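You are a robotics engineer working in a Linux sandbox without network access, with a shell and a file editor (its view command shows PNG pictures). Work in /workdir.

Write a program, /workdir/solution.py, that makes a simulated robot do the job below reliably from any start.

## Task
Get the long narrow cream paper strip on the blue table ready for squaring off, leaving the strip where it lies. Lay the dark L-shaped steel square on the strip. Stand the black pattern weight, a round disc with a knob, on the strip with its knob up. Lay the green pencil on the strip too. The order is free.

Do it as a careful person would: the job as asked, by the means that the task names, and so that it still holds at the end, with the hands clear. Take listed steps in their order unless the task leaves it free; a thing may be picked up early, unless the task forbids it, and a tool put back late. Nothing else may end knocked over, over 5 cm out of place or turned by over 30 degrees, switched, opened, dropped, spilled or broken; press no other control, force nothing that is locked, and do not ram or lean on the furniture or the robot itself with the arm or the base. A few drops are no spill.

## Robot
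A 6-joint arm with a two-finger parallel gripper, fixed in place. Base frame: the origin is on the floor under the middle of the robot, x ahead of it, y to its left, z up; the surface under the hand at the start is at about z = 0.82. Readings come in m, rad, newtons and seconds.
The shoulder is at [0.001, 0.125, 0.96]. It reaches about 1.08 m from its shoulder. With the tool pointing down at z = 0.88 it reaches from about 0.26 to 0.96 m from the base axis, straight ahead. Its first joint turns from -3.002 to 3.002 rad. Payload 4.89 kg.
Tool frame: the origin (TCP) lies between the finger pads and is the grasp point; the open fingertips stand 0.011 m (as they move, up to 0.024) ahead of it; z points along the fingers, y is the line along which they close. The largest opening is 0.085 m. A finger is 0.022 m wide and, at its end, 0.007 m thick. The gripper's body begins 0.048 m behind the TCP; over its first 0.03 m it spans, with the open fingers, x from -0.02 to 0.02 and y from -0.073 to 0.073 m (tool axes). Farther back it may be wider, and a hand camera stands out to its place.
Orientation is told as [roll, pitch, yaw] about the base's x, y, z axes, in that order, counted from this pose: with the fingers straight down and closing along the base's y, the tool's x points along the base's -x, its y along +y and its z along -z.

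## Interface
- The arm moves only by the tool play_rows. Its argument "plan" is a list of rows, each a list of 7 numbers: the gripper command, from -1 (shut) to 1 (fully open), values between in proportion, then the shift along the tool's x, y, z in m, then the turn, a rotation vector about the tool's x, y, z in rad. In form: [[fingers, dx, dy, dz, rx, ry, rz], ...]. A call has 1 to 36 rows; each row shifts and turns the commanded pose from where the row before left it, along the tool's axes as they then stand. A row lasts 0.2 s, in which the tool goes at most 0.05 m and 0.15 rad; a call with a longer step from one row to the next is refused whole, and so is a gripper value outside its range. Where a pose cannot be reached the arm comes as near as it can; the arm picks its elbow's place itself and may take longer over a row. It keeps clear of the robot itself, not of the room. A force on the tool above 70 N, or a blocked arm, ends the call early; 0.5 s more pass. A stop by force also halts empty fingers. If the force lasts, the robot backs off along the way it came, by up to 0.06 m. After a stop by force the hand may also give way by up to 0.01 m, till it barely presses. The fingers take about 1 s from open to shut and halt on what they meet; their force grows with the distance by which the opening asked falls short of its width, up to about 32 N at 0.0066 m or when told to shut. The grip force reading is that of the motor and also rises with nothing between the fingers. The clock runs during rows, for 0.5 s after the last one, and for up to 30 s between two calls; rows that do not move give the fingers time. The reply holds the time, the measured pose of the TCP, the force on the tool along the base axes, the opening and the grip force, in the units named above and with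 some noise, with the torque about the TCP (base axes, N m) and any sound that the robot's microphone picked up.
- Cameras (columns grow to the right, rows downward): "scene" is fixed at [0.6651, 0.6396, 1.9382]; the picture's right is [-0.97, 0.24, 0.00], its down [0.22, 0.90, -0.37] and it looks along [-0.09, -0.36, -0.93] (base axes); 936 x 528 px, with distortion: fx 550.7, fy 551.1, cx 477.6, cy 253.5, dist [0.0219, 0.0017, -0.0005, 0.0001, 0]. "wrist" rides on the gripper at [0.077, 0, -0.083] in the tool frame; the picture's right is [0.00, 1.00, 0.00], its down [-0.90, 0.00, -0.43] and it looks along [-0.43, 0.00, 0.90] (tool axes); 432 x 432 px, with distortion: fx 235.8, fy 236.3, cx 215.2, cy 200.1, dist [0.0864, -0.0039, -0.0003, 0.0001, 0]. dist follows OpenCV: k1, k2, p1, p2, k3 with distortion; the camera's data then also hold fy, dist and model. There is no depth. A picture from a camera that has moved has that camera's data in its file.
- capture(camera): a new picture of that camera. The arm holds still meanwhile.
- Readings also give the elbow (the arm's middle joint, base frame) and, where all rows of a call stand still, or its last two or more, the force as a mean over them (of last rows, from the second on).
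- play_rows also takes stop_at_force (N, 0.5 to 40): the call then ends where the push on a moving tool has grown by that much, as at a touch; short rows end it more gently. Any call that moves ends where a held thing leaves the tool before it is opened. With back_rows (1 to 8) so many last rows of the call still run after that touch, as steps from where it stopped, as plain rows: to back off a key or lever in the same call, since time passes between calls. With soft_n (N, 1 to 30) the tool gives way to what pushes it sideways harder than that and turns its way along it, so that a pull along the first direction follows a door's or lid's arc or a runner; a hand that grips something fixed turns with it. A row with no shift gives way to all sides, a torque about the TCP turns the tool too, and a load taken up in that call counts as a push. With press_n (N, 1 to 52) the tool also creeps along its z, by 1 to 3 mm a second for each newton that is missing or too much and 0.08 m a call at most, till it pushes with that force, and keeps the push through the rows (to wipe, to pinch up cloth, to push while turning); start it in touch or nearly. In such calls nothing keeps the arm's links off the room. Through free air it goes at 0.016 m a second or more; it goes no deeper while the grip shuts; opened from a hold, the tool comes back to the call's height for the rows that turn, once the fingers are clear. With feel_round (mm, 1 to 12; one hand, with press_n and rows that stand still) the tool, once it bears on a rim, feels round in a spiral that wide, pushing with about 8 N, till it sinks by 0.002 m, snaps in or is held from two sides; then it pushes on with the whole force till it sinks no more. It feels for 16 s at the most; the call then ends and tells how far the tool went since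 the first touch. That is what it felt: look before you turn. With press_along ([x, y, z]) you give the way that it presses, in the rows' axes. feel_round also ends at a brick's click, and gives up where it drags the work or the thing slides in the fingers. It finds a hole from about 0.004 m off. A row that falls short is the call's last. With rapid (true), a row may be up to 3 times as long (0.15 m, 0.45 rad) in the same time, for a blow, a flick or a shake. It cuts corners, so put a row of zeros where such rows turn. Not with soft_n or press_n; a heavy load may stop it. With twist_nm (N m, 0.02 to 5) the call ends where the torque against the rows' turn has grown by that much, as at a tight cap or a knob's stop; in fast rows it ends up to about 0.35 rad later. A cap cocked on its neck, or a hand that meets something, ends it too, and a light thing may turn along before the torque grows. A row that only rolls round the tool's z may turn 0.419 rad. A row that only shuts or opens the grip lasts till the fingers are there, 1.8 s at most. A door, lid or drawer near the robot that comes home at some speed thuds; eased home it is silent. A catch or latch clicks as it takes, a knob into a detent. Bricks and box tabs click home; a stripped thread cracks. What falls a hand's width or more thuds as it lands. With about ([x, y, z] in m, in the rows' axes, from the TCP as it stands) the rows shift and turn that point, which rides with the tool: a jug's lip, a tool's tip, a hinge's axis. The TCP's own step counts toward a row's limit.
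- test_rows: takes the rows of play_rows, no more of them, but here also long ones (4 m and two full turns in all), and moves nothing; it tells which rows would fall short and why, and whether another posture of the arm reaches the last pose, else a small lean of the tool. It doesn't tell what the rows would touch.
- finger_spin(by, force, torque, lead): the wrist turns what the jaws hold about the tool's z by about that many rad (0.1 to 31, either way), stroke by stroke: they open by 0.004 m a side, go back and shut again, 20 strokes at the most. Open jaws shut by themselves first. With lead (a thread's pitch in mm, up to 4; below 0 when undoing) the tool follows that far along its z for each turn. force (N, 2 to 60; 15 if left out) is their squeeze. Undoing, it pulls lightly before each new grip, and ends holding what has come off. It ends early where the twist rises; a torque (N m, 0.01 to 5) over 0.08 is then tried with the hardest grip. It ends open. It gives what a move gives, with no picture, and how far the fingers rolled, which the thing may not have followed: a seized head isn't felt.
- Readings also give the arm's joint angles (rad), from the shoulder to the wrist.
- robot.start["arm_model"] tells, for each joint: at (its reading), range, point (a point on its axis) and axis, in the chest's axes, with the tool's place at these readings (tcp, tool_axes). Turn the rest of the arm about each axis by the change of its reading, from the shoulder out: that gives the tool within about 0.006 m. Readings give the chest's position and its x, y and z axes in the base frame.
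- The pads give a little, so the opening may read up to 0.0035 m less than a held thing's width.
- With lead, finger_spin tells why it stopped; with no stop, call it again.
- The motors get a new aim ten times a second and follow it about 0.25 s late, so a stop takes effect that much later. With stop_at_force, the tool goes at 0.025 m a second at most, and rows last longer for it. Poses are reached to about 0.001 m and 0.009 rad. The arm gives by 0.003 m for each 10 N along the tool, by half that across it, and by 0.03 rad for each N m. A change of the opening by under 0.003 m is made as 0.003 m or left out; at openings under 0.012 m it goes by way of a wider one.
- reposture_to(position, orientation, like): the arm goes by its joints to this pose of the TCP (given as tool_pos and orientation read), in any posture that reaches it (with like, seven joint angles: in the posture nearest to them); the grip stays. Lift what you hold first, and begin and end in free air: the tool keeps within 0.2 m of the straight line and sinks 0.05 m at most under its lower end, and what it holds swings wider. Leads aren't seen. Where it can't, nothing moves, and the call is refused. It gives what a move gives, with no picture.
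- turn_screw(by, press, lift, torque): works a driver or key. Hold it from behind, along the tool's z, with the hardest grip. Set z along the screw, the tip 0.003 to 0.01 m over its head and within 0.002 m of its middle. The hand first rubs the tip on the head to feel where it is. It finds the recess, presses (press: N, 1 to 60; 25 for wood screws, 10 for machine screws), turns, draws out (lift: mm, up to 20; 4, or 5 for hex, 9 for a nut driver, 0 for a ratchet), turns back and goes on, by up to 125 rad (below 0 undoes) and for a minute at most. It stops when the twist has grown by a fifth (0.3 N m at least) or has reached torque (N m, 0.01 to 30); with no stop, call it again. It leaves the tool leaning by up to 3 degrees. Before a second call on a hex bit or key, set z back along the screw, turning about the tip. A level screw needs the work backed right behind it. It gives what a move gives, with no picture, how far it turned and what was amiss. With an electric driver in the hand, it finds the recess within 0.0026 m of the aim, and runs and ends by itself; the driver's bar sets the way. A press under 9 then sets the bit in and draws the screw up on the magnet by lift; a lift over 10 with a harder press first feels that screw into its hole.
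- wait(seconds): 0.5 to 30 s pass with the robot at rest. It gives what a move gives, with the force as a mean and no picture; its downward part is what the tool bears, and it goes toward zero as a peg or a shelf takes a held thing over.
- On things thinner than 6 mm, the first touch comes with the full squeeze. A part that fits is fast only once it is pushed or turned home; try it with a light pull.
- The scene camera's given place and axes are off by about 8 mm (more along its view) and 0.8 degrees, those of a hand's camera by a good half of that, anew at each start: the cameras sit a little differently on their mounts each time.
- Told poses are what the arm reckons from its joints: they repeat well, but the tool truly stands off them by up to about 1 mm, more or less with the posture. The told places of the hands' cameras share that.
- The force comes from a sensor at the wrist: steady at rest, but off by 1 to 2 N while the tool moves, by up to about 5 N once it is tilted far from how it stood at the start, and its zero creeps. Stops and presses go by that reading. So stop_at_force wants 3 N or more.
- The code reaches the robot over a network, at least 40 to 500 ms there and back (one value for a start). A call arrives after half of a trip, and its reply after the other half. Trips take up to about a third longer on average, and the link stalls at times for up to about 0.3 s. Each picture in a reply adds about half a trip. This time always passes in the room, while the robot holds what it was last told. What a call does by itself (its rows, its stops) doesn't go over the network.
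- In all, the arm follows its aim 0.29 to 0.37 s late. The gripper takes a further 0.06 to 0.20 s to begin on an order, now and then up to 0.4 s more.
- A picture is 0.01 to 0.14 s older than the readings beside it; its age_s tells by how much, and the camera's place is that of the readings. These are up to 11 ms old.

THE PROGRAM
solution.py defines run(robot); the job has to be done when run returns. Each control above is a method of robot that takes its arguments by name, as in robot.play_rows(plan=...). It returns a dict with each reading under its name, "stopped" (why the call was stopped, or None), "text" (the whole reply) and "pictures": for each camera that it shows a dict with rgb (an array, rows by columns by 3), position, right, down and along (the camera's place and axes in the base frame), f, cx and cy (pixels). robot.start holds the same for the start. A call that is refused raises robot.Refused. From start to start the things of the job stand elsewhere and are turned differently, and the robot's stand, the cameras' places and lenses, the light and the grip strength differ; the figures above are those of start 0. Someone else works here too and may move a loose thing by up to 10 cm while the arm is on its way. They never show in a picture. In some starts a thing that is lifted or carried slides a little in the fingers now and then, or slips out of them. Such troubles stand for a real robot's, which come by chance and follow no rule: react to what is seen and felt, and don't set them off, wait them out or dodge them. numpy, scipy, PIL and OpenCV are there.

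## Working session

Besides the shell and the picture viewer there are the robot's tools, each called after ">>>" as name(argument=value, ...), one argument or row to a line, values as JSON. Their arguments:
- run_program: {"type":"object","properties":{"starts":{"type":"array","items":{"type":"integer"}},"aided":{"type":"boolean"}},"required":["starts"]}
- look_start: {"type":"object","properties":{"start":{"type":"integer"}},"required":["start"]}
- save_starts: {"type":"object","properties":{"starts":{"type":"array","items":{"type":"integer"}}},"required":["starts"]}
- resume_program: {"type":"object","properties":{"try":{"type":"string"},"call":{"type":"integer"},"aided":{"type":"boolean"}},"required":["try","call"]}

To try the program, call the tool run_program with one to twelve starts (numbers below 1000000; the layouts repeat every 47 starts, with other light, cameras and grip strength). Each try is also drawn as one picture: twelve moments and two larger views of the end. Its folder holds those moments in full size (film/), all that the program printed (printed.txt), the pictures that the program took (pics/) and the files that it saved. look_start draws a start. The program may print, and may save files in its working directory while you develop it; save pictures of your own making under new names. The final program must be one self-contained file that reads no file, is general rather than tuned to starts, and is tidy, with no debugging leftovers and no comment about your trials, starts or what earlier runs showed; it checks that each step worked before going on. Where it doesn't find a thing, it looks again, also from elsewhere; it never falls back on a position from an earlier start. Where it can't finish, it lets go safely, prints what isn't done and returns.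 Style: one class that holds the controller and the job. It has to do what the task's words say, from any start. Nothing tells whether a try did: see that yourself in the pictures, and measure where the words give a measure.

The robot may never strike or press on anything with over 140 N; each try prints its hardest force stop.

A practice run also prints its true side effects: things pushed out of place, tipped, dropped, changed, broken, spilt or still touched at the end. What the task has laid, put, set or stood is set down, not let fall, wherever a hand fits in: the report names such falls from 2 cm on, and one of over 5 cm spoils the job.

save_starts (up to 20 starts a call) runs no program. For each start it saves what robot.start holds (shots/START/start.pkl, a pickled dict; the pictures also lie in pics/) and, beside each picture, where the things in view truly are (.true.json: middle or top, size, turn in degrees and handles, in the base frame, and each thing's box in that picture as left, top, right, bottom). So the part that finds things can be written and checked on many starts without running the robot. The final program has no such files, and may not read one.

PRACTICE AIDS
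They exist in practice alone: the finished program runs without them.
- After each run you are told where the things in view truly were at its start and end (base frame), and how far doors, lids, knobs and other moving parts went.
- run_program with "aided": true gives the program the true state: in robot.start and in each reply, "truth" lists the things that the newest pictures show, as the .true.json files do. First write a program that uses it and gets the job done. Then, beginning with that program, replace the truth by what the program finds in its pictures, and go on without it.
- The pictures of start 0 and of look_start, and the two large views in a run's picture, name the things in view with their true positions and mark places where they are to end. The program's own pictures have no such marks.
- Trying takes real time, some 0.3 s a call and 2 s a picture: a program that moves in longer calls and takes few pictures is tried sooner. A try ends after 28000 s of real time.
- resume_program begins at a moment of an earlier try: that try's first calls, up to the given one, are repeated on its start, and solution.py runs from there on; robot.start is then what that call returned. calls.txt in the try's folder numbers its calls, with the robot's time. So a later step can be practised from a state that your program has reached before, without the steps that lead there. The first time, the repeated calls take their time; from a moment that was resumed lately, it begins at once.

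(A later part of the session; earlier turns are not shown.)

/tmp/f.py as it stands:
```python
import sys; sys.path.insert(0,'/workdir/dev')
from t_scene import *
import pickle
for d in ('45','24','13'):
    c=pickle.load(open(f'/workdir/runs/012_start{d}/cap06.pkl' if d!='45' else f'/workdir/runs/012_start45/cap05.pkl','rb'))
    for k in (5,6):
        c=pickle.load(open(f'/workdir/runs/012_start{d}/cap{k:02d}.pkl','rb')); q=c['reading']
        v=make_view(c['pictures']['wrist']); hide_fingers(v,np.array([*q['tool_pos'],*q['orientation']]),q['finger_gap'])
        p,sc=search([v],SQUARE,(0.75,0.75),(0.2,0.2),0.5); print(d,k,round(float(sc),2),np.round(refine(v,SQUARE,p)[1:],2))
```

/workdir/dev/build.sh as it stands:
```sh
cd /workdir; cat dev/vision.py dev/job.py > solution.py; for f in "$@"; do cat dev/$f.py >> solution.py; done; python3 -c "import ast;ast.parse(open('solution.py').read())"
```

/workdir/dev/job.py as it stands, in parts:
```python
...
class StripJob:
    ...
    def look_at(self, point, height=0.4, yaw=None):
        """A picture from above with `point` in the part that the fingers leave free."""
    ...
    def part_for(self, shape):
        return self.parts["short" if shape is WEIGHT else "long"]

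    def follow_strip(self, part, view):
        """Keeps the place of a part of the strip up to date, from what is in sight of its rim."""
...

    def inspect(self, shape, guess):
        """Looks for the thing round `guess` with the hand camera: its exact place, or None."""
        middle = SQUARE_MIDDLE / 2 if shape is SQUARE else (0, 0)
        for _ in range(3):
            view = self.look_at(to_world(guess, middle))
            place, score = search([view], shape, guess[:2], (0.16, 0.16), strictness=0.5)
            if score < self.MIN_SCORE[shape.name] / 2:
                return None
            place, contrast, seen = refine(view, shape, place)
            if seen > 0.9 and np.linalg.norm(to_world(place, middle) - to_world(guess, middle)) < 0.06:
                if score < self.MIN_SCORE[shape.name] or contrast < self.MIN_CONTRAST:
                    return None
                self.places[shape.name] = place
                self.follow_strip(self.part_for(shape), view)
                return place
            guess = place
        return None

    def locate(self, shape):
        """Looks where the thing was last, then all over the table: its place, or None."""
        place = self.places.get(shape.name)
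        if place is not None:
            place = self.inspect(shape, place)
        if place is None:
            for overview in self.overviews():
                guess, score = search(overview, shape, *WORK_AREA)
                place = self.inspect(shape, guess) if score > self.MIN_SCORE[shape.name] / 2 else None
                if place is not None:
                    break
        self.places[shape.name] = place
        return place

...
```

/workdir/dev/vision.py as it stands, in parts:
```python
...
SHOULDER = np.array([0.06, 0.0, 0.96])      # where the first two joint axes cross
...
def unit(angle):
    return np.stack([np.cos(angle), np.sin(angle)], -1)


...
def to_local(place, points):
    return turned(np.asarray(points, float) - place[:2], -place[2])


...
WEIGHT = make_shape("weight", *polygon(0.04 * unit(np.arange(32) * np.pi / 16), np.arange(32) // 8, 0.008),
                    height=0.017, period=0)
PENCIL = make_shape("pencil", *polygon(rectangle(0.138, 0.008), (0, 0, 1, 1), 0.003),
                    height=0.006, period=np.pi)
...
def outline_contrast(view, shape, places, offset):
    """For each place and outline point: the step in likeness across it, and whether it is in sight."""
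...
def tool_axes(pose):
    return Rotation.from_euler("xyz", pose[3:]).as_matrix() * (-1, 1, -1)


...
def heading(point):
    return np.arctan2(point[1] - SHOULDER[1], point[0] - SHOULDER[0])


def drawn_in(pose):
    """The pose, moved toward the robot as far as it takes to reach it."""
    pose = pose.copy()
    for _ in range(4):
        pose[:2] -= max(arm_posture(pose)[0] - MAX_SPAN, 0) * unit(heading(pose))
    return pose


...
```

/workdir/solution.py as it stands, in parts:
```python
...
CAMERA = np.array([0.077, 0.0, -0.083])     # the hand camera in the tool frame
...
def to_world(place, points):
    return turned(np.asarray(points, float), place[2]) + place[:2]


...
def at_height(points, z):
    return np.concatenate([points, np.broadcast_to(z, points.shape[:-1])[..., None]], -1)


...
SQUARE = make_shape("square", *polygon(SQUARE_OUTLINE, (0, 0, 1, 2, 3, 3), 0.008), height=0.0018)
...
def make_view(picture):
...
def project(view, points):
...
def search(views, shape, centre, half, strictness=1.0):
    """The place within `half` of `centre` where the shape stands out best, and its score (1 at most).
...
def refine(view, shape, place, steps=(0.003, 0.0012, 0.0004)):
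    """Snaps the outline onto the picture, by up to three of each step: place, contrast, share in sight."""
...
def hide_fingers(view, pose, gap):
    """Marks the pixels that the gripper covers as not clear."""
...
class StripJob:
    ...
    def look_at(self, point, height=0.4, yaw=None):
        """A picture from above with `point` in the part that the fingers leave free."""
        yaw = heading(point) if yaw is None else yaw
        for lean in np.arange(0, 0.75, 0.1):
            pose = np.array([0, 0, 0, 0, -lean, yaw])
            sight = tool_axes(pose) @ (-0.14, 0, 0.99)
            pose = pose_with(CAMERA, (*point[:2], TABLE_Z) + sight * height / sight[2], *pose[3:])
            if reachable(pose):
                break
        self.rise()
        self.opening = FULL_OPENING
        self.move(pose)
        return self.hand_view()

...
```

View /workdir/runs/020_start1007/film.png

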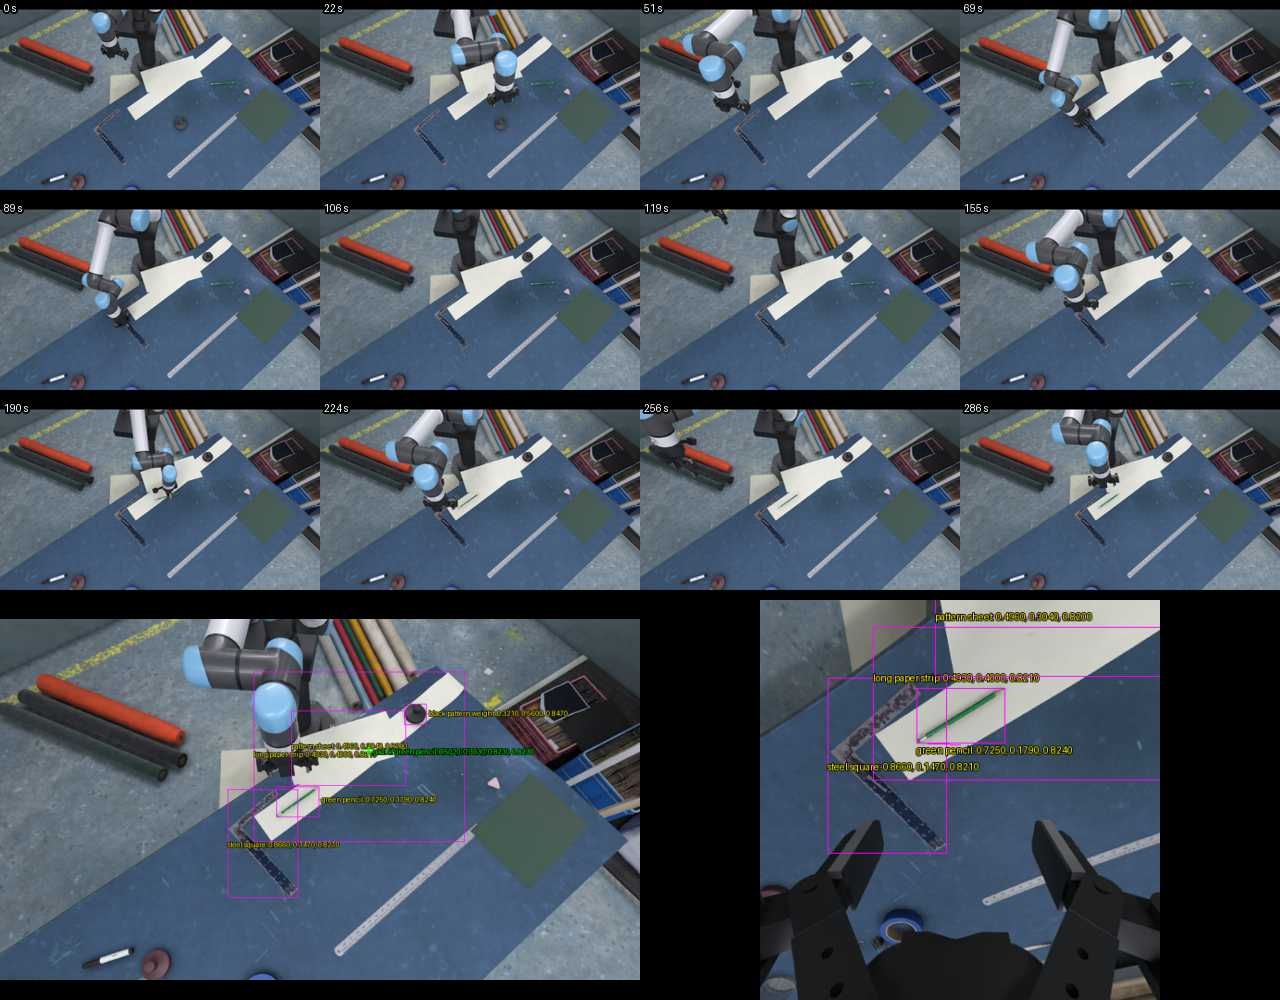

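View /workdir/runs/020_start1012/film.png

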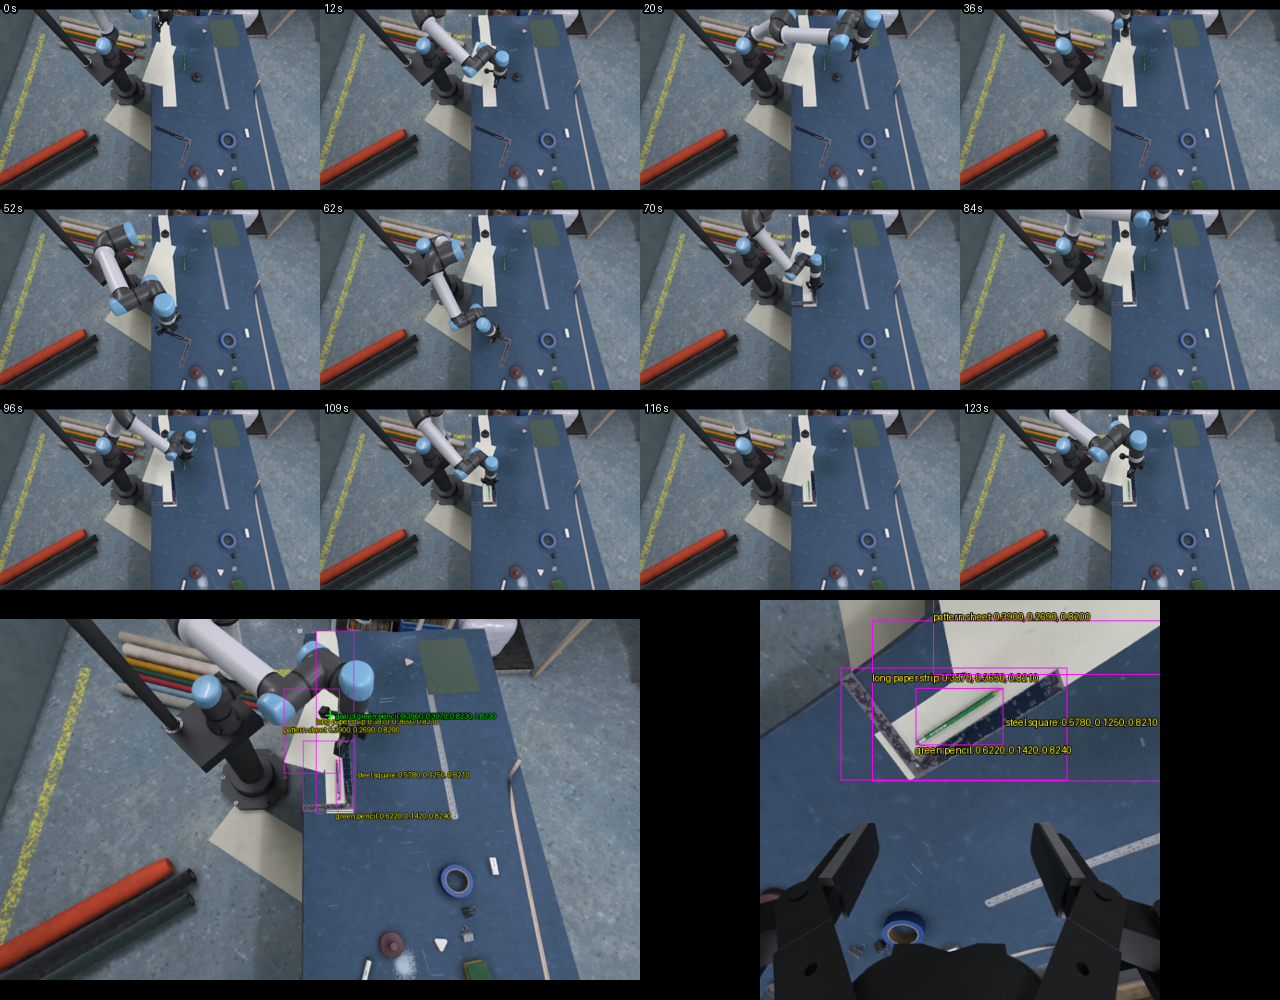

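```bash
cd /workdir/runs/020_start1007 && ls . pics | head -90 | tr '\n' ' '; echo; cut -c1-150 calls.txt | sed -n 1,180p
```

```text
.: calls.txt film film.png pics printed.txt solution.py  pics: 000_scene.json 000_scene.png 000_wrist.json 000_wrist.png 002_wrist.json 002_wrist.png 005_wrist.json 005_wrist.png 007_wrist.json 007_wrist.png 010_wrist.json 010_wrist.png 012_wrist.json 012_wrist.png 015_wrist.json 015_wrist.png 018_wrist.json 018_wrist.png 031_wrist.json 031_wrist.png 034_wrist.json 034_wrist.png 038_wrist.json 038_wrist.png 050_wrist.json 050_wrist.png 054_wrist.json 054_wrist.png 068_wrist.json 068_wrist.png 070_wrist.json 070_wrist.png 072_wrist.json 072_wrist.png 075_wrist.json 075_wrist.png 078_scene.json 078_scene.png 081_wrist.json 081_wrist.png 083_wrist.json 083_wrist.png 085_wrist.json 085_wrist.png 088_scene.json 088_scene.png 090_wrist.json 090_wrist.png 093_wrist.json 093_wrist.png 095_wrist.json 095_wrist.png 097_wrist.json 097_wrist.png 099_wrist.json 099_wrist.png 102_wrist.json 102_wrist.png 104_wrist.json 104_wrist.png 106_wrist.json 106_wrist.png 108_wrist.json 108_wrist.png 111_wrist.json 111_wrist.png 113_wrist.json 113_wrist.png 116_wrist.json 116_wrist.png 118_wrist.json 118_wrist.png 120_wrist.json 120_wrist.png 122_wrist.json 122_wrist.png 126_wrist.json 126_wrist.png 136_wrist.json 136_wrist.png 140_wrist.json 
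1 4.3 s play_rows
2 4.4 s capture
3 8.3 s play_rows
4 8.3 s capture
5 10.9 s play_rows
6 10.9 s capture
7 14.0 s play_rows
8 14.1 s capture
9 17.4 s play_rows
10 17.5 s capture
11 21.7 s play_rows
12 21.7 s capture
13 23.8 s play_rows
14 26.3 s play_rows
15 26.4 s capture
16 27.5 s play_rows
17 29.1 s play_rows
18 30.6 s play_rows
19 37.0 s play_rows
20 39.8 s play_rows
21 40.6 s play_rows
22 42.1 s play_rows
23 43.3 s play_rows
24 45.2 s play_rows
25 45.2 s capture
26 51.3 s play_rows
27 51.4 s capture
28 54.7 s play_rows
29 57.1 s play_rows
30 57.2 s capture
31 59.1 s play_rows
32 60.1 s play_rows
33 62.0 s play_rows
34 63.0 s play_rows
35 64.5 s play_rows
36 67.0 s play_rows
37 68.9 s play_rows
38 70.2 s play_rows
39 73.2 s play_rows
40 73.3 s capture
41 76.5 s play_rows
42 79.0 s play_rows
43 79.1 s capture
44 81.2 s play_rows
45 82.3 s play_rows
46 84.0 s play_rows
47 85.0 s play_rows
48 86.6 s play_rows
49 89.0 s play_rows
50 89.8 s play_rows
51 91.5 s play_rows
52 92.9 s play_rows
53 95.6 s play_rows
54 95.7 s capture
55 96.7 s play_rows
56 96.8 s capture
57 97.9 s play_rows
58 97.9 s capture
59 100.8 s play_rows
60 100.9 s capture
61 106.4 s play_rows
62 106.4 s capture
63 112.4 s play_rows
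64 112.5 s capture
65 113.6 s play_rows
66 113.7 s capture
67 114.8 s play_rows
68 114.9 s capture
69 118.8 s play_rows
70 118.9 s capture
71 124.6 s play_rows
72 124.7 s capture
73 125.9 s play_rows
74 126.0 s capture
75 128.0 s play_rows
76 128.0 s capture
77 130.9 s play_rows
78 131.0 s capture
79 132.5 s play_rows
80 132.5 s capture
81 135.4 s play_rows
82 135.5 s capture
83 137.2 s play_rows
84 137.3 s capture
85 140.3 s play_rows
86 140.4 s capture
87 142.1 s play_rows
88 142.2 s capture
89 145.1 s play_rows
90 145.1 s capture
91 146.7 s play_rows
92 146.7 s capture
93 155.3 s play_rows
94 155.3 s capture
95 156.4 s play_rows
96 156.5 s capture
97 158.5 s play_rows
98 158.6 s capture
99 163.3 s play_rows
100 163.3 s capture
101 166.1 s play_rows
102 168.6 s play_rows
103 168.7 s capture
104 170.5 s play_rows
105 171.4 s play_rows
106 173.1 s play_rows
107 174.6 s play_rows
108 180.0 s play_rows
109 181.4 s play_rows
110 182.7 s play_rows
111 186.4 s play_rows
112 186.4 s capture
113 190.4 s play_rows
114 192.9 s play_rows
115 192.9 s capture
116 195.0 s play_rows
117 195.8 s play_rows
118 197.7 s play_rows
119 199.1 s play_rows
120 201.2 s play_rows
121 203.8 s play_rows
122 204.6 s play_rows
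123 206.1 s play_rows
124 207.5 s play_rows
125 211.8 s play_rows
126 211.9 s capture
127 215.7 s play_rows
128 215.7 s capture
129 221.7 s play_rows
130 221.7 s capture
131 222.9 s play_rows
132 222.9 s capture
133 224.0 s play_rows
134 224.1 s capture
135 229.4 s play_rows
136 229.4 s capture
137 235.6 s play_rows
138 235.7 s capture
139 236.9 s play_rows
140 237.0 s capture
141 238.2 s play_rows
142 238.3 s capture
143 242.2 s play_rows
144 242.3 s capture
145 247.6 s play_rows
146 247.7 s capture
147 249.0 s play_rows
148 249.0 s capture
149 250.2 s play_rows
150 250.2 s capture
151 254.2 s play_rows
152 254.2 s capture
153 255.8 s play_rows
154 255.9 s capture
155 259.6 s play_rows
156 259.7 s capture
157 262.0 s play_rows
158 262.1 s capture
159 265.0 s play_rows
160 265.1 s capture
161 266.6 s play_rows
162 266.6 s capture
163 269.7 s play_rows
164 269.8 s capture
165 271.4 s play_rows
166 271.5 s capture
167 280.4 s play_rows
168 280.4 s capture
169 282.4 s play_rows
170 282.5 s capture
171 283.6 s play_rows
172 283.7 s capture
173 286.3 s play_rows
174 286.4 s capture
```

```bash
cd /workdir && cat runs/020_start1007/pics/068_wrist.json; echo; cat > dev/t_1007.py <<'EOF'
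import sys,json; sys.path.insert(0,'/workdir')
from solution import *
from PIL import Image
def load(d,n):
    j=json.load(open(f'{d}/pics/{n}.json')); j['rgb']=np.array(Image.open(f'{d}/pics/{n}.png').convert('RGB')); return j
def hv(d,n,gap=0.085):
    p=load(d,n); v=make_view(p)
    R=np.column_stack([p['right'],p['down'],p['along']]); Rc=np.array([[0,1,0],[-0.9,0,-0.43],[-0.43,0,0.9]]).T
    T=R@np.linalg.inv(Rc); U,_,V=np.linalg.svd(T); T=U@V
    pose=np.array([*(np.array(p['position'])-T@CAMERA),*Rotation.from_matrix(T*(-1,1,-1)).as_euler('xyz')])
    hide_fingers(v,pose,gap); return p,v,pose
if __name__=='__main__':
    d='runs/020_start1007'; ims=[]
    for n in ('068','070','072'):
        p,v,pose=hv(d,n+'_wrist')
        pl,sc=search([v],SQUARE,(0.85,0.05),(0.16,0.16),strictness=0.5)
        r=refine(v,SQUARE,pl); print(n,pose.round(3),pl.round(3),sc,r)
        im=p['rgb'].copy(); im[v.clear<0.5]//=2
        for q in project(v,at_height(to_world(r[0],SQUARE.points),0.82)): cv2.circle(im,tuple(q.astype(int)),1,(255,0,0),-1)
        ims.append(im)
    Image.fromarray(np.hstack(ims)).save('dev/z.png')
EOF
python3 dev/t_1007.py
```

```text
{"position": [0.7895, 0.0935, 1.2202], "right": [-0.124, 0.9923, -0.0007], "down": [0.8481, 0.1064, 0.5191], "along": [0.5152, 0.0638, -0.8547], "f": 235.8, "cx": 215.2, "cy": 200.1, "fy": 236.3, "dist": [0.0864, -0.0039, -0.0003, 0.0001, 0], "model": "radial", "age_s": 0.019}
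068 [ 8.740e-01  1.040e-01  1.145e+00 -1.000e-03 -1.000e-01  1.240e-01] [0.91  0.068 0.905] 0.57549125 (array([0.9092    , 0.0658    , 0.90269207]), np.float64(0.7834881869229403), np.float64(0.873015873015873))
070 [ 0.875  0.105  1.144  0.    -0.099  0.126] [0.91  0.068 0.905] 0.57870036 (array([0.9096    , 0.0662    , 0.90640303]), np.float64(0.7856304515491832), np.float64(0.873015873015873))
072 [ 8.750e-01  1.050e-01  1.145e+00  1.000e-03 -9.900e-02  1.260e-01] [0.91  0.068 0.905] 0.57862324 (array([0.9092    , 0.0658    , 0.90454755]), np.float64(0.7885601390491832), np.float64(0.873015873015873))
```

View /workdir/dev/z.png

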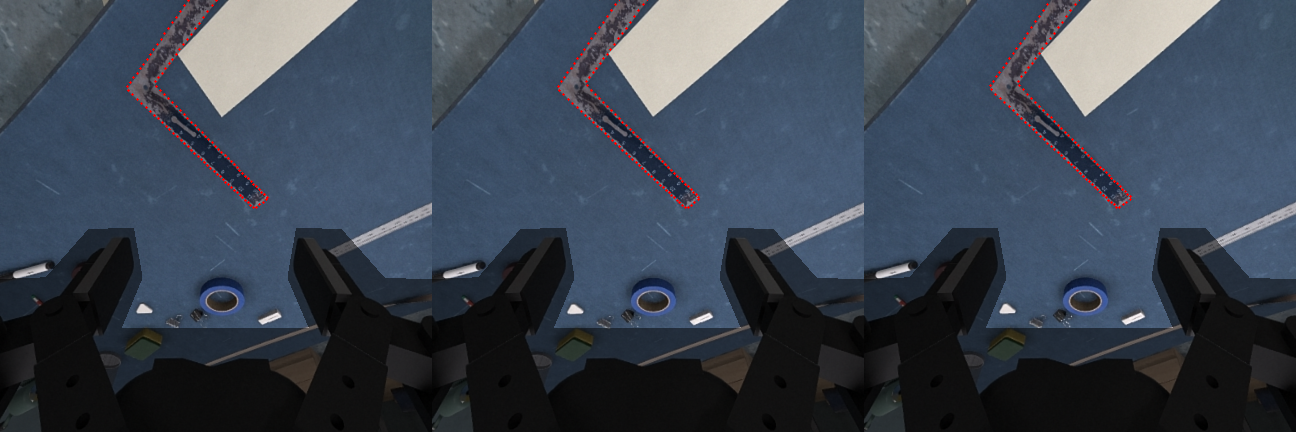

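```bash
cd /workdir && python3 - <<'EOF'
j=open('dev/job.py').read()
old=j[j.index("    def inspect(self, shape, guess):"):j.index("    def locate(self, shape):")]
new='''    def inspect(self, shape, guess):
        """Looks for the thing round `guess` with the hand camera: its exact place, or None."""
        for height in (0.4, 0.44, 0.5):
            aim = middle_seen_from_robot(shape, guess)
            view = self.look_at(aim, height)
            place, score = search([view], shape, guess[:2], (0.16, 0.16), strictness=0.5)
            if score < self.MIN_SCORE[shape.name] / 2:
                return None
            place, contrast, seen = refine(view, shape, place)
            if seen > 0.85 and np.linalg.norm(middle_seen_from_robot(shape, place) - aim) < 0.06:
                if score < self.MIN_SCORE[shape.name] or contrast < self.MIN_CONTRAST:
                    return None
                self.places[shape.name] = place
                self.follow_strip(self.part_for(shape), view)
                return place
            guess = place
        return None

'''
j=j.replace(old,new)
open('dev/job.py','w').write(j)
v=open('dev/vision.py').read()
v=v.replace('''def drawn_in(pose):''','''def middle_seen_from_robot(shape, place):
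    """The middle of the thing's extent, along and across the direction in which it lies from the robot."""
    frame = np.array([*place[:2], heading(place)])
    outline = to_local(frame, to_world(place, shape.points))
    return to_world(frame, (outline.min(0) + outline.max(0)) / 2)


def drawn_in(pose):''')
open('dev/vision.py','w').write(v)
EOF
sh dev/build.sh; cat > dev/t_seen.py <<'EOF'
import sys; sys.path.insert(0,'/workdir')
from solution import *
Rc=np.array([[0,1,0],[-0.9,0,-0.43],[-0.43,0,0.9]]).T; Rc/=np.linalg.norm(Rc,axis=0)
class J(StripJob):
    def __init__(s): pass
    def rise(s): pass
    def move(s,p): s.p=drawn_in(p)
    def hand_view(s):
        T=tool_axes(s.p)
        v=SimpleNamespace(position=s.p[:3]+T@CAMERA,axes=T@Rc,matrix=np.array([[F,0,215],[0,F,CY],[0,0,1]]),dist=np.array([0.0864,-0.0039,0,0,0]),clear=np.ones((432,432),'f4'),maps={k:np.zeros((432,432),'f4') for k in('square','weight','pencil')})
        hide_fingers(v,s.p,0.085); return v
j=J()
for F,CY in ((236,200),(260,200)):
  for sh in (SQUARE,PENCIL,WEIGHT):
    for h in (0.4,0.44,0.5):
        out=[]
        for d in (0.35,0.5,0.65,0.8,0.9,1.0,1.1,1.2):
            w=[]
            for a in np.arange(0,sh.period or .1,0.15):
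                pl=np.array([*SHOULDER[:2]+d*unit(0.2),a]); v=j.look_at(middle_seen_from_robot(sh,pl),h)
                w.append(outline_contrast(v,sh,pl[None],0.004)[1].mean())
            out.append(round(min(w),2))
        print(F,sh.name,h,np.array(out))
EOF
python3 dev/t_seen.py; python3 - <<'EOF'
import json,glob,numpy as np
a=np.array([[ (j:=json.load(open(f)))['f'],j['cx'],j['cy'],j['dist'][0]] for f in glob.glob('/workdir/shots/*/pics/000_wrist.json')+glob.glob('/workdir/runs/020*/pics/000_wrist.json')]); print(a.min(0),a.max(0))
EOF
```

```text
236 square 0.4 [0.86 0.79 0.8  0.8  0.9  0.96 1.   1.  ]
236 square 0.44 [0.94 0.94 0.94 0.94 0.96 1.   1.   1.  ]
236 square 0.5 [1. 1. 1. 1. 1. 1. 1. 1.]
236 pencil 0.4 [1. 1. 1. 1. 1. 1. 1. 1.]
236 pencil 0.44 [1. 1. 1. 1. 1. 1. 1. 1.]
236 pencil 0.5 [1. 1. 1. 1. 1. 1. 1. 1.]
236 weight 0.4 [1. 1. 1. 1. 1. 1. 1. 1.]
236 weight 0.44 [1. 1. 1. 1. 1. 1. 1. 1.]
236 weight 0.5 [1. 1. 1. 1. 1. 1. 1. 1.]
260 square 0.4 [0.73 0.72 0.71 0.71 0.79 0.9  0.95 1.  ]
260 square 0.44 [0.79 0.79 0.79 0.8  0.9  0.95 1.   1.  ]
260 square 0.5 [0.95 0.94 0.94 0.95 0.98 1.   1.   1.  ]
260 pencil 0.4 [1. 1. 1. 1. 1. 1. 1. 1.]
260 pencil 0.44 [1. 1. 1. 1. 1. 1. 1. 1.]
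260 pencil 0.5 [1. 1. 1. 1. 1. 1. 1. 1.]
260 weight 0.4 [1. 1. 1. 1. 1. 1. 1. 1.]
260 weight 0.44 [1. 1. 1. 1. 1. 1. 1. 1.]
260 weight 0.5 [1. 1. 1. 1. 1. 1. 1. 1.]
[2.358e+02 2.152e+02 2.001e+02 8.640e-02] [2.358e+02 2.152e+02 2.001e+02 8.640e-02]
```

```bash
cd /workdir && for s in "-0.17, 0, 0.985" "-0.2, 0, 0.98" "-0.23, 0, 0.973"; do sed "s/(-0.14, 0, 0.99)/($s)/" solution.py > /tmp/solution.py; echo $s; sed "s#'/workdir'#'/tmp'#; s/((236,200),(260,200))/((236,200),)/; s/(SQUARE,PENCIL,WEIGHT)/(SQUARE,)/" dev/t_seen.py > /tmp/t_seen.py; (cd /tmp && python3 t_seen.py); done; rm /tmp/solution.py; grep -h "locate square" runs/017*/log.txt runs/019*/log.txt | sed 's/.*err //; s/ off.*//' | tr '\n' ' '
```

```text
-0.17, 0, 0.985
236 square 0.4 [0.94 0.94 0.94 0.94 0.95 0.98 1.   1.  ]
236 square 0.44 [0.99 0.98 0.98 0.98 1.   1.   1.   1.  ]
236 square 0.5 [1. 1. 1. 1. 1. 1. 1. 1.]
-0.2, 0, 0.98
236 square 0.4 [0.97 0.98 0.98 0.98 0.99 1.   1.   1.  ]
236 square 0.44 [1. 1. 1. 1. 1. 1. 1. 1.]
236 square 0.5 [1. 1. 1. 1. 1. 1. 1. 1.]
-0.23, 0, 0.973
236 square 0.4 [1. 1. 1. 1. 1. 1. 1. 1.]
236 square 0.44 [1. 1. 1. 1. 1. 1. 1. 1.]
236 square 0.5 [1. 1. 1. 1. 1. 1. 1. 1.]
[0.6, -0.7] [0.1, -1.0] [0.7, -1.0] [1.0, -0.2] [-1.5, -1.2] [-1.0, -1.2] [1.5, -1.2] [0.8, 0.5] [0.4, 0.9] [0.7, -0.8] [0.9, 0.0] [1.2, -0.3] [0.1, 0.2] [-0.9, 1.1] [0.3, -1.0] [0.6, -0.7] [0.0, -0.9] [-0.8, -1.4] [-1.1, -1.1] [0.5, 0.2] [-0.2, 0.6] [1.0, -0.5] [0.2, -0.2] [-0.8, -1.0] [0.4, -0.6] [0.4, -0.6] [-0.6, 0.1] [-0.3, -0.4] [0.0, -0.1] [-1.5, -0.4] [0.7, -1.0] [0.7, -1.0] [-0.9, -0.4] [-1.0, -0.6] [0.0, -0.9] [1.1, -1.0] [0.6, -0.4] [1.1, -1.1] [0.9, -1.0] [-0.1, -0.0] [0.1, -0.9] [0.4, -1.2] [0.8, -0.9] [0.0, -1.6] [0.8, -1.1] [0.5, -0.4] [0.2, -0.7] [-0.7, -0.7] [1.3, -0.1] [1.6, -0.4] [0.1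, -1.0] [0.0, -0.2] [0.0, -0.2] [-1.9, -1.0] [1.1, -1.9] [0.8, -2.2] [0.7, -1.3] [-0.0, -1.2] [0.0, -0.6] 
```

```bash
cd /workdir && sed -i 's/(-0.14, 0, 0.99)/(-0.2, 0, 0.98)/' dev/job.py && sh dev/build.sh && grep -n "0.98)" solution.py
```

```text
483:            sight = tool_axes(pose) @ (-0.2, 0, 0.98)
```

>>> run_program(
  starts=[1007,1015,1017,1018,1019,1020,1021,1022,1023,1024,1025,1026],
)

```text
start 1007: the program ran to its end; ended at 157 s after 85 calls; force stops 0; side effects: none; picture: runs/021_start1007/film.png
truly, at the start (base frame, m): steel square middle [0.98, 0.036, 0.821], turned 52.0 degrees; long paper strip middle [0.493, 0.4, 0.821], its own corners [[0.119, 0.675, 0.836], [0.797, 0.039, 0.82], [0.872, 0.114, 0.82], [0.215, 0.72, 0.821]], 100% lying open; black pattern weight middle [0.852, 0.409, 0.847], turned 19.0 degrees; green pencil middle [0.522, 0.677, 0.824], turned 102.0 degrees; pattern sheet middle [0.496, 0.304, 0.82], its own corners [[0.318, 0.449, 0.82], [0.512, 0.077, 0.816], [0.667, 0.155, 0.82], [0.488, 0.535, 0.82]], 100% lying open
truly, at the end (base frame, m): steel square middle [0.686, 0.163, 0.821], turned 135.0 degrees; long paper strip middle [0.493, 0.4, 0.821], its own corners [[0.119, 0.676, 0.836], [0.797, 0.039, 0.82], [0.872, 0.114, 0.82], [0.215, 0.72, 0.821]], 100% lying open; black pattern weight middle [0.321, 0.563, 0.847], turned 56.0 degrees; green pencil middle [0.726, 0.177, 0.824], turned 135.0 degrees; pattern sheet middle [0.496, 0.304, 0.82], its own corners [[0.318, 0.449, 0.82], [0.512, 0.077, 0.816], [0.667, 0.155, 0.82], [0.488, 0.535, 0.82]], 100% lying open
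truly, parts that move: black binder clip arm turns from 0 (shut) to 30 (open) degrees: -0 at the start, -0 to -0 on the way, -0 at the end; silver binder clip arm turns from 0 (shut) to 30 (open) degrees: -0 at the start, -0 to -0 on the way, -0 at the end
The square slipped or was stopped on the way.
Weight, square and pencil are on the strip.

start 1015: the program ran to its end; ended at 131 s after 72 calls; force stops 0; side effects: none; picture: runs/021_start1015/film.png
truly, at the start (base frame, m): steel square middle [1.058, 0.041, 0.821], turned -115.0 degrees; long paper strip middle [0.493, 0.4, 0.821], its own corners [[0.119, 0.675, 0.836], [0.797, 0.039, 0.82], [0.872, 0.114, 0.82], [0.215, 0.72, 0.821]], 100% lying open; black pattern weight middle [0.928, 0.463, 0.847], turned 117.0 degrees; green pencil middle [0.606, 0.525, 0.824], turned -52.0 degrees; pattern sheet middle [0.496, 0.304, 0.82], its own corners [[0.318, 0.449, 0.82], [0.512, 0.077, 0.816], [0.667, 0.155, 0.82], [0.488, 0.535, 0.82]], 100% lying open
truly, at the end (base frame, m): steel square middle [0.686, 0.159, 0.821], turned 136.0 degrees; long paper strip middle [0.493, 0.4, 0.821], its own corners [[0.119, 0.676, 0.836], [0.797, 0.039, 0.82], [0.872, 0.114, 0.82], [0.215, 0.72, 0.821]], 100% lying open; black pattern weight middle [0.322, 0.56, 0.847], turned 145.0 degrees; green pencil middle [0.724, 0.179, 0.824], turned -44.0 degrees; pattern sheet middle [0.496, 0.304, 0.82], its own corners [[0.318, 0.449, 0.82], [0.512, 0.077, 0.816], [0.667, 0.155, 0.82], [0.487, 0.535, 0.82]], 100% lying open
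truly, parts that move: black binder clip arm turns from 0 (shut) to 30 (open) degrees: -0 at the start, -0 to -0 on the way, -0 at the end
Weight, square and pencil are on the strip.

start 1017: the program ran to its end; ended at 425 s after 239 calls; force stops 0; side effects: none; picture: runs/021_start1017/film.png
truly, at the start (base frame, m): steel square middle [0.892, -0.117, 0.821], turned -71.0 degrees; long paper strip middle [0.387, 0.365, 0.821], its own corners [[0.013, 0.64, 0.836], [0.691, 0.004, 0.82], [0.766, 0.079, 0.82], [0.109, 0.685, 0.821]], 100% lying open; black pattern weight middle [0.764, 0.509, 0.847], turned -59.0 degrees; green pencil middle [0.379, 0.564, 0.824], turned 155.0 degrees; pattern sheet middle [0.39, 0.269, 0.82], its own corners [[0.212, 0.414, 0.82], [0.406, 0.041, 0.816], [0.561, 0.12, 0.82], [0.381, 0.5, 0.82]], 100% lying open; pink marking chalk middle [0.459, 0.816, 0.823], turned -45.0 degrees
truly, at the end (base frame, m): steel square middle [0.579, 0.125, 0.821], turned 137.0 degrees; long paper strip middle [0.388, 0.364, 0.821], its own corners [[0.014, 0.639, 0.836], [0.693, 0.003, 0.82], [0.768, 0.078, 0.82], [0.11, 0.684, 0.821]], 100% lying open; black pattern weight middle [0.207, 0.532, 0.847], turned -75.0 degrees; green pencil middle [0.62, 0.139, 0.824], turned 136.0 degrees; pattern sheet middle [0.391, 0.268, 0.82], its own corners [[0.214, 0.413, 0.82], [0.406, 0.04, 0.816], [0.562, 0.119, 0.82], [0.383, 0.499, 0.82]], 100% lying open
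The weight slipped or was stopped on the way.
The weight slipped or was stopped on the way.
The weight slipped or was stopped on the way.
The square slipped or was stopped on the way.
The square slipped or was stopped on the way.
The square slipped or was stopped on the way.
The square slipped or was stopped on the way.
The square slipped or was stopped on the way.
The square slipped or was stopped on the way.
The square slipped or was stopped on the way.
The square slipped or was stopped on the way.
The square slipped or was stopped on the way.
The square slipped or was stopped on the way.
Weight, square and pencil are on the strip.

start 1018: the program ran to its end; ended at 117 s after 64 calls; force stops 0; side effects: none; picture: runs/021_start1018/film.png
truly, at the start (base frame, m): steel square middle [0.928, -0.132, 0.821], turned -113.0 degrees; long paper strip middle [0.458, 0.365, 0.821], its own corners [[0.084, 0.64, 0.836], [0.762, 0.004, 0.82], [0.837, 0.079, 0.82], [0.18, 0.685, 0.821]], 100% lying open; black pattern weight middle [0.692, 0.432, 0.847], turned 80.0 degrees; green pencil middle [0.628, 0.552, 0.824], turned 5.0 degrees; pattern sheet middle [0.461, 0.269, 0.82], its own corners [[0.283, 0.414, 0.82], [0.477, 0.041, 0.816], [0.632, 0.12, 0.82], [0.452, 0.5, 0.82]], 100% lying open; pink marking chalk middle [0.53, 0.816, 0.823], turned -45.0 degrees
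truly, at the end (base frame, m): steel square middle [0.647, 0.131, 0.821], turned 135.0 degrees; long paper strip middle [0.458, 0.365, 0.821], its own corners [[0.084, 0.64, 0.836], [0.762, 0.004, 0.82], [0.837, 0.079, 0.82], [0.179, 0.685, 0.821]], 100% lying open; black pattern weight middle [0.285, 0.526, 0.847], turned 112.0 degrees; green pencil middle [0.692, 0.143, 0.824], turned -45.0 degrees; pattern sheet middle [0.461, 0.269, 0.82], its own corners [[0.283, 0.414, 0.82], [0.476, 0.041, 0.816], [0.632, 0.12, 0.82], [0.452, 0.5, 0.82]], 100% lying open
Weight, square and pencil are on the strip.

start 1019: the program ran to its end; ended at 139 s after 75 calls; force stops 0; side effects: none; picture: runs/021_start1019/film.png
truly, at the start (base frame, m): steel square middle [0.91, -0.044, 0.821], turned -115.0 degrees; long paper strip middle [0.422, 0.4, 0.821], its own corners [[0.048, 0.675, 0.836], [0.726, 0.039, 0.82], [0.802, 0.114, 0.82], [0.144, 0.72, 0.821]], 100% lying open; black pattern weight middle [0.788, 0.467, 0.847], turned -110.0 degrees; green pencil middle [0.489, 0.563, 0.824], turned 103.0 degrees; pattern sheet middle [0.425, 0.304, 0.82], its own corners [[0.248, 0.449, 0.82], [0.441, 0.077, 0.816], [0.596, 0.155, 0.82], [0.417, 0.535, 0.82]], 100% lying open
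truly, at the end (base frame, m): steel square middle [0.613, 0.161, 0.821], turned 137.0 degrees; long paper strip middle [0.422, 0.4, 0.821], its own corners [[0.048, 0.676, 0.836], [0.726, 0.039, 0.82], [0.801, 0.114, 0.82], [0.144, 0.72, 0.821]], 100% lying open; black pattern weight middle [0.251, 0.559, 0.847], turned -81.0 degrees; green pencil middle [0.654, 0.178, 0.824], turned 135.0 degrees; pattern sheet middle [0.425, 0.304, 0.82], its own corners [[0.248, 0.449, 0.82], [0.441, 0.077, 0.816], [0.596, 0.155, 0.82], [0.417, 0.535, 0.82]], 100% lying open
The weight slipped or was stopped on the way.
Weight, square and pencil are on the strip.

start 1020: the program ran to its end; ended at 172 s after 91 calls; force stops 0; side effects: none; picture: runs/021_start1020/film.png
truly, at the start (base frame, m): steel square middle [1.003, -0.137, 0.821], turned -114.0 degrees; long paper strip middle [0.422, 0.471, 0.821], its own corners [[0.048, 0.746, 0.836], [0.726, 0.11, 0.82], [0.802, 0.185, 0.82], [0.144, 0.791, 0.821]], 100% lying open; black pattern weight middle [0.751, 0.368, 0.847], turned 30.0 degrees; green pencil middle [0.564, 0.795, 0.824], turned -120.0 degrees; pattern sheet middle [0.425, 0.375, 0.82], its own corners [[0.248, 0.52, 0.82], [0.441, 0.147, 0.816], [0.596, 0.226, 0.82], [0.417, 0.606, 0.82]], 100% lying open
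truly, at the end (base frame, m): steel square middle [0.614, 0.234, 0.821], turned 136.0 degrees; long paper strip middle [0.415, 0.467, 0.821], its own corners [[0.041, 0.742, 0.836], [0.719, 0.105, 0.82], [0.794, 0.18, 0.82], [0.137, 0.787, 0.821]], 100% lying open; black pattern weight middle [0.245, 0.627, 0.847], turned 66.0 degrees; green pencil middle [0.653, 0.25, 0.824], turned -44.0 degrees; pattern sheet middle [0.417, 0.37, 0.82], its own corners [[0.238, 0.513, 0.82], [0.437, 0.143, 0.814], [0.59, 0.224, 0.821], [0.406, 0.601, 0.82]], 100% lying open
The pencil slipped or was stopped on the way.
Weight, square and pencil are on the strip.

start 1021: the program ran to its end; ended at 155 s after 77 calls; force stops 0; side effects: none; picture: runs/021_start1021/film.png
truly, at the start (base frame, m): steel square middle [0.965, 0.145, 0.821], turned -59.0 degrees; long paper strip middle [0.422, 0.4, 0.821], its own corners [[0.048, 0.675, 0.836], [0.726, 0.039, 0.82], [0.801, 0.115, 0.82], [0.144, 0.72, 0.821]], 100% lying open; black pattern weight middle [0.78, 0.346, 0.847], turned -56.0 degrees; green pencil middle [0.574, 0.633, 0.824], turned -143.0 degrees; pattern sheet middle [0.425, 0.304, 0.82], its own corners [[0.247, 0.449, 0.82], [0.441, 0.077, 0.816], [0.596, 0.156, 0.82], [0.417, 0.535, 0.82]], 100% lying open
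truly, at the end (base frame, m): steel square middle [0.614, 0.163, 0.821], turned 137.0 degrees; long paper strip middle [0.422, 0.401, 0.821], its own corners [[0.048, 0.676, 0.836], [0.728, 0.04, 0.82], [0.802, 0.116, 0.82], [0.144, 0.72, 0.821]], 100% lying open; black pattern weight middle [0.251, 0.565, 0.847], turned -10.0 degrees; green pencil middle [0.654, 0.18, 0.824], turned 136.0 degrees; pattern sheet middle [0.426, 0.305, 0.82], its own corners [[0.248, 0.45, 0.82], [0.442, 0.077, 0.816], [0.597, 0.156, 0.82], [0.417, 0.536, 0.82]], 100% lying open
The square slipped or was stopped on the way.
Weight, square and pencil are on the strip.

start 1022: the program ran to its end; ended at 122 s after 64 calls; force stops 0; side effects: none; picture: runs/021_start1022/film.png
truly, at the start (base frame, m): steel square middle [0.88, -0.16, 0.821], turned -173.0 degrees; long paper strip middle [0.422, 0.33, 0.821], its own corners [[0.048, 0.605, 0.836], [0.726, -0.031, 0.82], [0.802, 0.044, 0.82], [0.144, 0.649, 0.821]], 100% lying open; black pattern weight middle [0.857, 0.333, 0.847], turned 36.0 degrees; green pencil middle [0.548, 0.524, 0.824], turned -72.0 degrees; pattern sheet middle [0.425, 0.234, 0.82], its own corners [[0.247, 0.379, 0.82], [0.441, 0.006, 0.816], [0.596, 0.085, 0.82], [0.417, 0.465, 0.82]], 100% lying open
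truly, at the end (base frame, m): steel square middle [0.615, 0.092, 0.821], turned 136.0 degrees; long paper strip middle [0.388, 0.309, 0.821], its own corners [[-0.024, 0.523, 0.836], [0.743, -0.002, 0.82], [0.806, 0.084, 0.82], [0.064, 0.582, 0.821]], 100% lying open; black pattern weight middle [0.252, 0.499, 0.847], turned 78.0 degrees; green pencil middle [0.654, 0.108, 0.824], turned -44.0 degrees; pattern sheet middle [0.395, 0.211, 0.82], its own corners [[0.183, 0.299, 0.817], [0.476, -0.002, 0.816], [0.601, 0.118, 0.821], [0.32, 0.43, 0.821]], 100% lying open
truly, parts that move: black binder clip arm turns from 0 (shut) to 30 (open) degrees: -0 at the start, -0 to -0 on the way, -0 at the end
Weight, square and pencil are on the strip.

start 1023: the program ran to its end; ended at 187 s after 87 calls; force stops 0; side effects: none; picture: runs/021_start1023/film.png
truly, at the start (base frame, m): steel square middle [0.93, 0.259, 0.821], turned 50.0 degrees; long paper strip middle [0.387, 0.436, 0.821], its own corners [[0.013, 0.711, 0.836], [0.691, 0.074, 0.82], [0.766, 0.15, 0.82], [0.109, 0.755, 0.821]], 100% lying open; black pattern weight middle [0.529, 0.515, 0.847], turned 168.0 degrees; green pencil middle [0.372, 0.691, 0.824], turned -65.0 degrees; pattern sheet middle [0.39, 0.34, 0.82], its own corners [[0.212, 0.485, 0.82], [0.406, 0.112, 0.816], [0.561, 0.191, 0.82], [0.381, 0.571, 0.82]], 100% lying open
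truly, at the end (base frame, m): steel square middle [0.578, 0.199, 0.821], turned 136.0 degrees; long paper strip middle [0.369, 0.427, 0.821], its own corners [[-0.022, 0.678, 0.836], [0.696, 0.086, 0.82], [0.766, 0.166, 0.82], [0.071, 0.729, 0.821]], 100% lying open; black pattern weight middle [0.216, 0.603, 0.847], turned -168.0 degrees; green pencil middle [0.615, 0.212, 0.824], turned -44.0 degrees; pattern sheet middle [0.364, 0.322, 0.82], its own corners [[0.154, 0.416, 0.819], [0.439, 0.107, 0.817], [0.568, 0.223, 0.821], [0.295, 0.543, 0.821]], 100% lying open
truly, parts that move: black binder clip arm turns from 0 (shut) to 30 (open) degrees: -0 at the start, -0 to -0 on the way, -0 at the end; silver binder clip arm turns from 0 (shut) to 30 (open) degrees: -0 at the start, -0 to -0 on the way, -0 at the end
The square slipped or was stopped on the way.
Weight, square and pencil are on the strip.

start 1024: the program ran to its end; ended at 155 s after 76 calls; force stops 0; side effects: none; picture: runs/021_start1024/film.png
truly, at the start (base frame, m): steel square middle [0.947, -0.089, 0.821], turned 161.0 degrees; long paper strip middle [0.458, 0.365, 0.821], its own corners [[0.084, 0.64, 0.836], [0.762, 0.004, 0.82], [0.837, 0.079, 0.82], [0.18, 0.685, 0.821]], 100% lying open; black pattern weight middle [0.689, 0.334, 0.847], turned 151.0 degrees; green pencil middle [0.604, 0.491, 0.824], turned 50.0 degrees; pattern sheet middle [0.461, 0.269, 0.82], its own corners [[0.283, 0.414, 0.82], [0.477, 0.041, 0.816], [0.632, 0.12, 0.82], [0.452, 0.5, 0.82]], 100% lying open
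truly, at the end (base frame, m): steel square middle [0.649, 0.126, 0.821], turned 137.0 degrees; long paper strip middle [0.458, 0.365, 0.821], its own corners [[0.083, 0.64, 0.836], [0.762, 0.004, 0.82], [0.837, 0.079, 0.82], [0.179, 0.685, 0.821]], 100% lying open; black pattern weight middle [0.286, 0.527, 0.847], turned -171.0 degrees; green pencil middle [0.691, 0.143, 0.824], turned 135.0 degrees; pattern sheet middle [0.461, 0.269, 0.82], its own corners [[0.283, 0.414, 0.82], [0.476, 0.041, 0.816], [0.632, 0.12, 0.82], [0.452, 0.5, 0.82]], 100% lying open
truly, parts that move: black binder clip arm turns from 0 (shut) to 30 (open) degrees: -0 at the start, -0 to -0 on the way, -0 at the end; silver binder clip arm turns from 0 (shut) to 30 (open) degrees: -0 at the start, -0 to -0 on the way, -0 at the end
The pencil slipped or was stopped on the way.
Weight, square and pencil are on the strip.

start 1025: the program ran to its end; ended at 240 s after 129 calls; force stops 0; side effects: none; picture: runs/021_start1025/film.png
truly, at the start (base frame, m): steel square middle [0.957, 0.216, 0.821], turned 30.0 degrees; long paper strip middle [0.422, 0.4, 0.821], its own corners [[0.048, 0.675, 0.836], [0.726, 0.039, 0.82], [0.801, 0.115, 0.82], [0.144, 0.72, 0.821]], 100% lying open; black pattern weight middle [0.878, 0.413, 0.847], turned 4.0 degrees; green pencil middle [0.636, 0.484, 0.824], turned -124.0 degrees; pattern sheet middle [0.425, 0.304, 0.82], its own corners [[0.247, 0.449, 0.82], [0.441, 0.077, 0.816], [0.596, 0.156, 0.82], [0.417, 0.535, 0.82]], 100% lying open
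truly, at the end (base frame, m): steel square middle [0.616, 0.162, 0.821], turned 136.0 degrees; long paper strip middle [0.423, 0.401, 0.821], its own corners [[0.048, 0.674, 0.836], [0.73, 0.041, 0.82], [0.804, 0.117, 0.82], [0.143, 0.719, 0.821]], 100% lying open; black pattern weight middle [0.253, 0.56, 0.847], turned 29.0 degrees; green pencil middle [0.656, 0.18, 0.824], turned -45.0 degrees; pattern sheet middle [0.427, 0.305, 0.82], its own corners [[0.249, 0.449, 0.82], [0.443, 0.077, 0.816], [0.598, 0.156, 0.82], [0.418, 0.536, 0.82]], 100% lying open
truly, parts that move: black binder clip arm turns from 0 (shut) to 30 (open) degrees: -0 at the start, -0 to -0 on the way, -0 at the end; silver binder clip arm turns from 0 (shut) to 30 (open) degrees: -0 at the start, -0 to -0 on the way, -0 at the end
The weight slipped or was stopped on the way.
The square slipped or was stopped on the way.
The square slipped or was stopped on the way.
The square slipped or was stopped on the way.
The square slipped or was stopped on the way.
Weight, square and pencil are on the strip.

start 1026: the program ran to its end; ended at 166 s after 82 calls; force stops 0; side effects: none; picture: runs/021_start1026/film.png
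truly, at the start (base frame, m): steel square middle [0.873, -0.097, 0.821], turned -74.0 degrees; long paper strip middle [0.387, 0.436, 0.821], its own corners [[0.013, 0.711, 0.836], [0.691, 0.074, 0.82], [0.766, 0.15, 0.82], [0.109, 0.755, 0.821]], 100% lying open; black pattern weight middle [0.646, 0.653, 0.847], turned -150.0 degrees; green pencil middle [0.382, 0.742, 0.824], turned 156.0 degrees; pattern sheet middle [0.39, 0.34, 0.82], its own corners [[0.212, 0.485, 0.82], [0.406, 0.112, 0.816], [0.561, 0.191, 0.82], [0.381, 0.571, 0.82]], 100% lying open
truly, at the end (base frame, m): steel square middle [0.578, 0.196, 0.821], turned 137.0 degrees; long paper strip middle [0.387, 0.436, 0.821], its own corners [[0.013, 0.711, 0.836], [0.691, 0.074, 0.82], [0.766, 0.149, 0.82], [0.109, 0.755, 0.821]], 100% lying open; black pattern weight middle [0.214, 0.599, 0.847], turned -122.0 degrees; green pencil middle [0.622, 0.215, 0.824], turned 137.0 degrees; pattern sheet middle [0.39, 0.339, 0.82], its own corners [[0.212, 0.485, 0.82], [0.406, 0.112, 0.816], [0.561, 0.191, 0.82], [0.381, 0.571, 0.82]], 100% lying open
The pencil slipped or was stopped on the way.
Weight, square and pencil are on the strip.
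```

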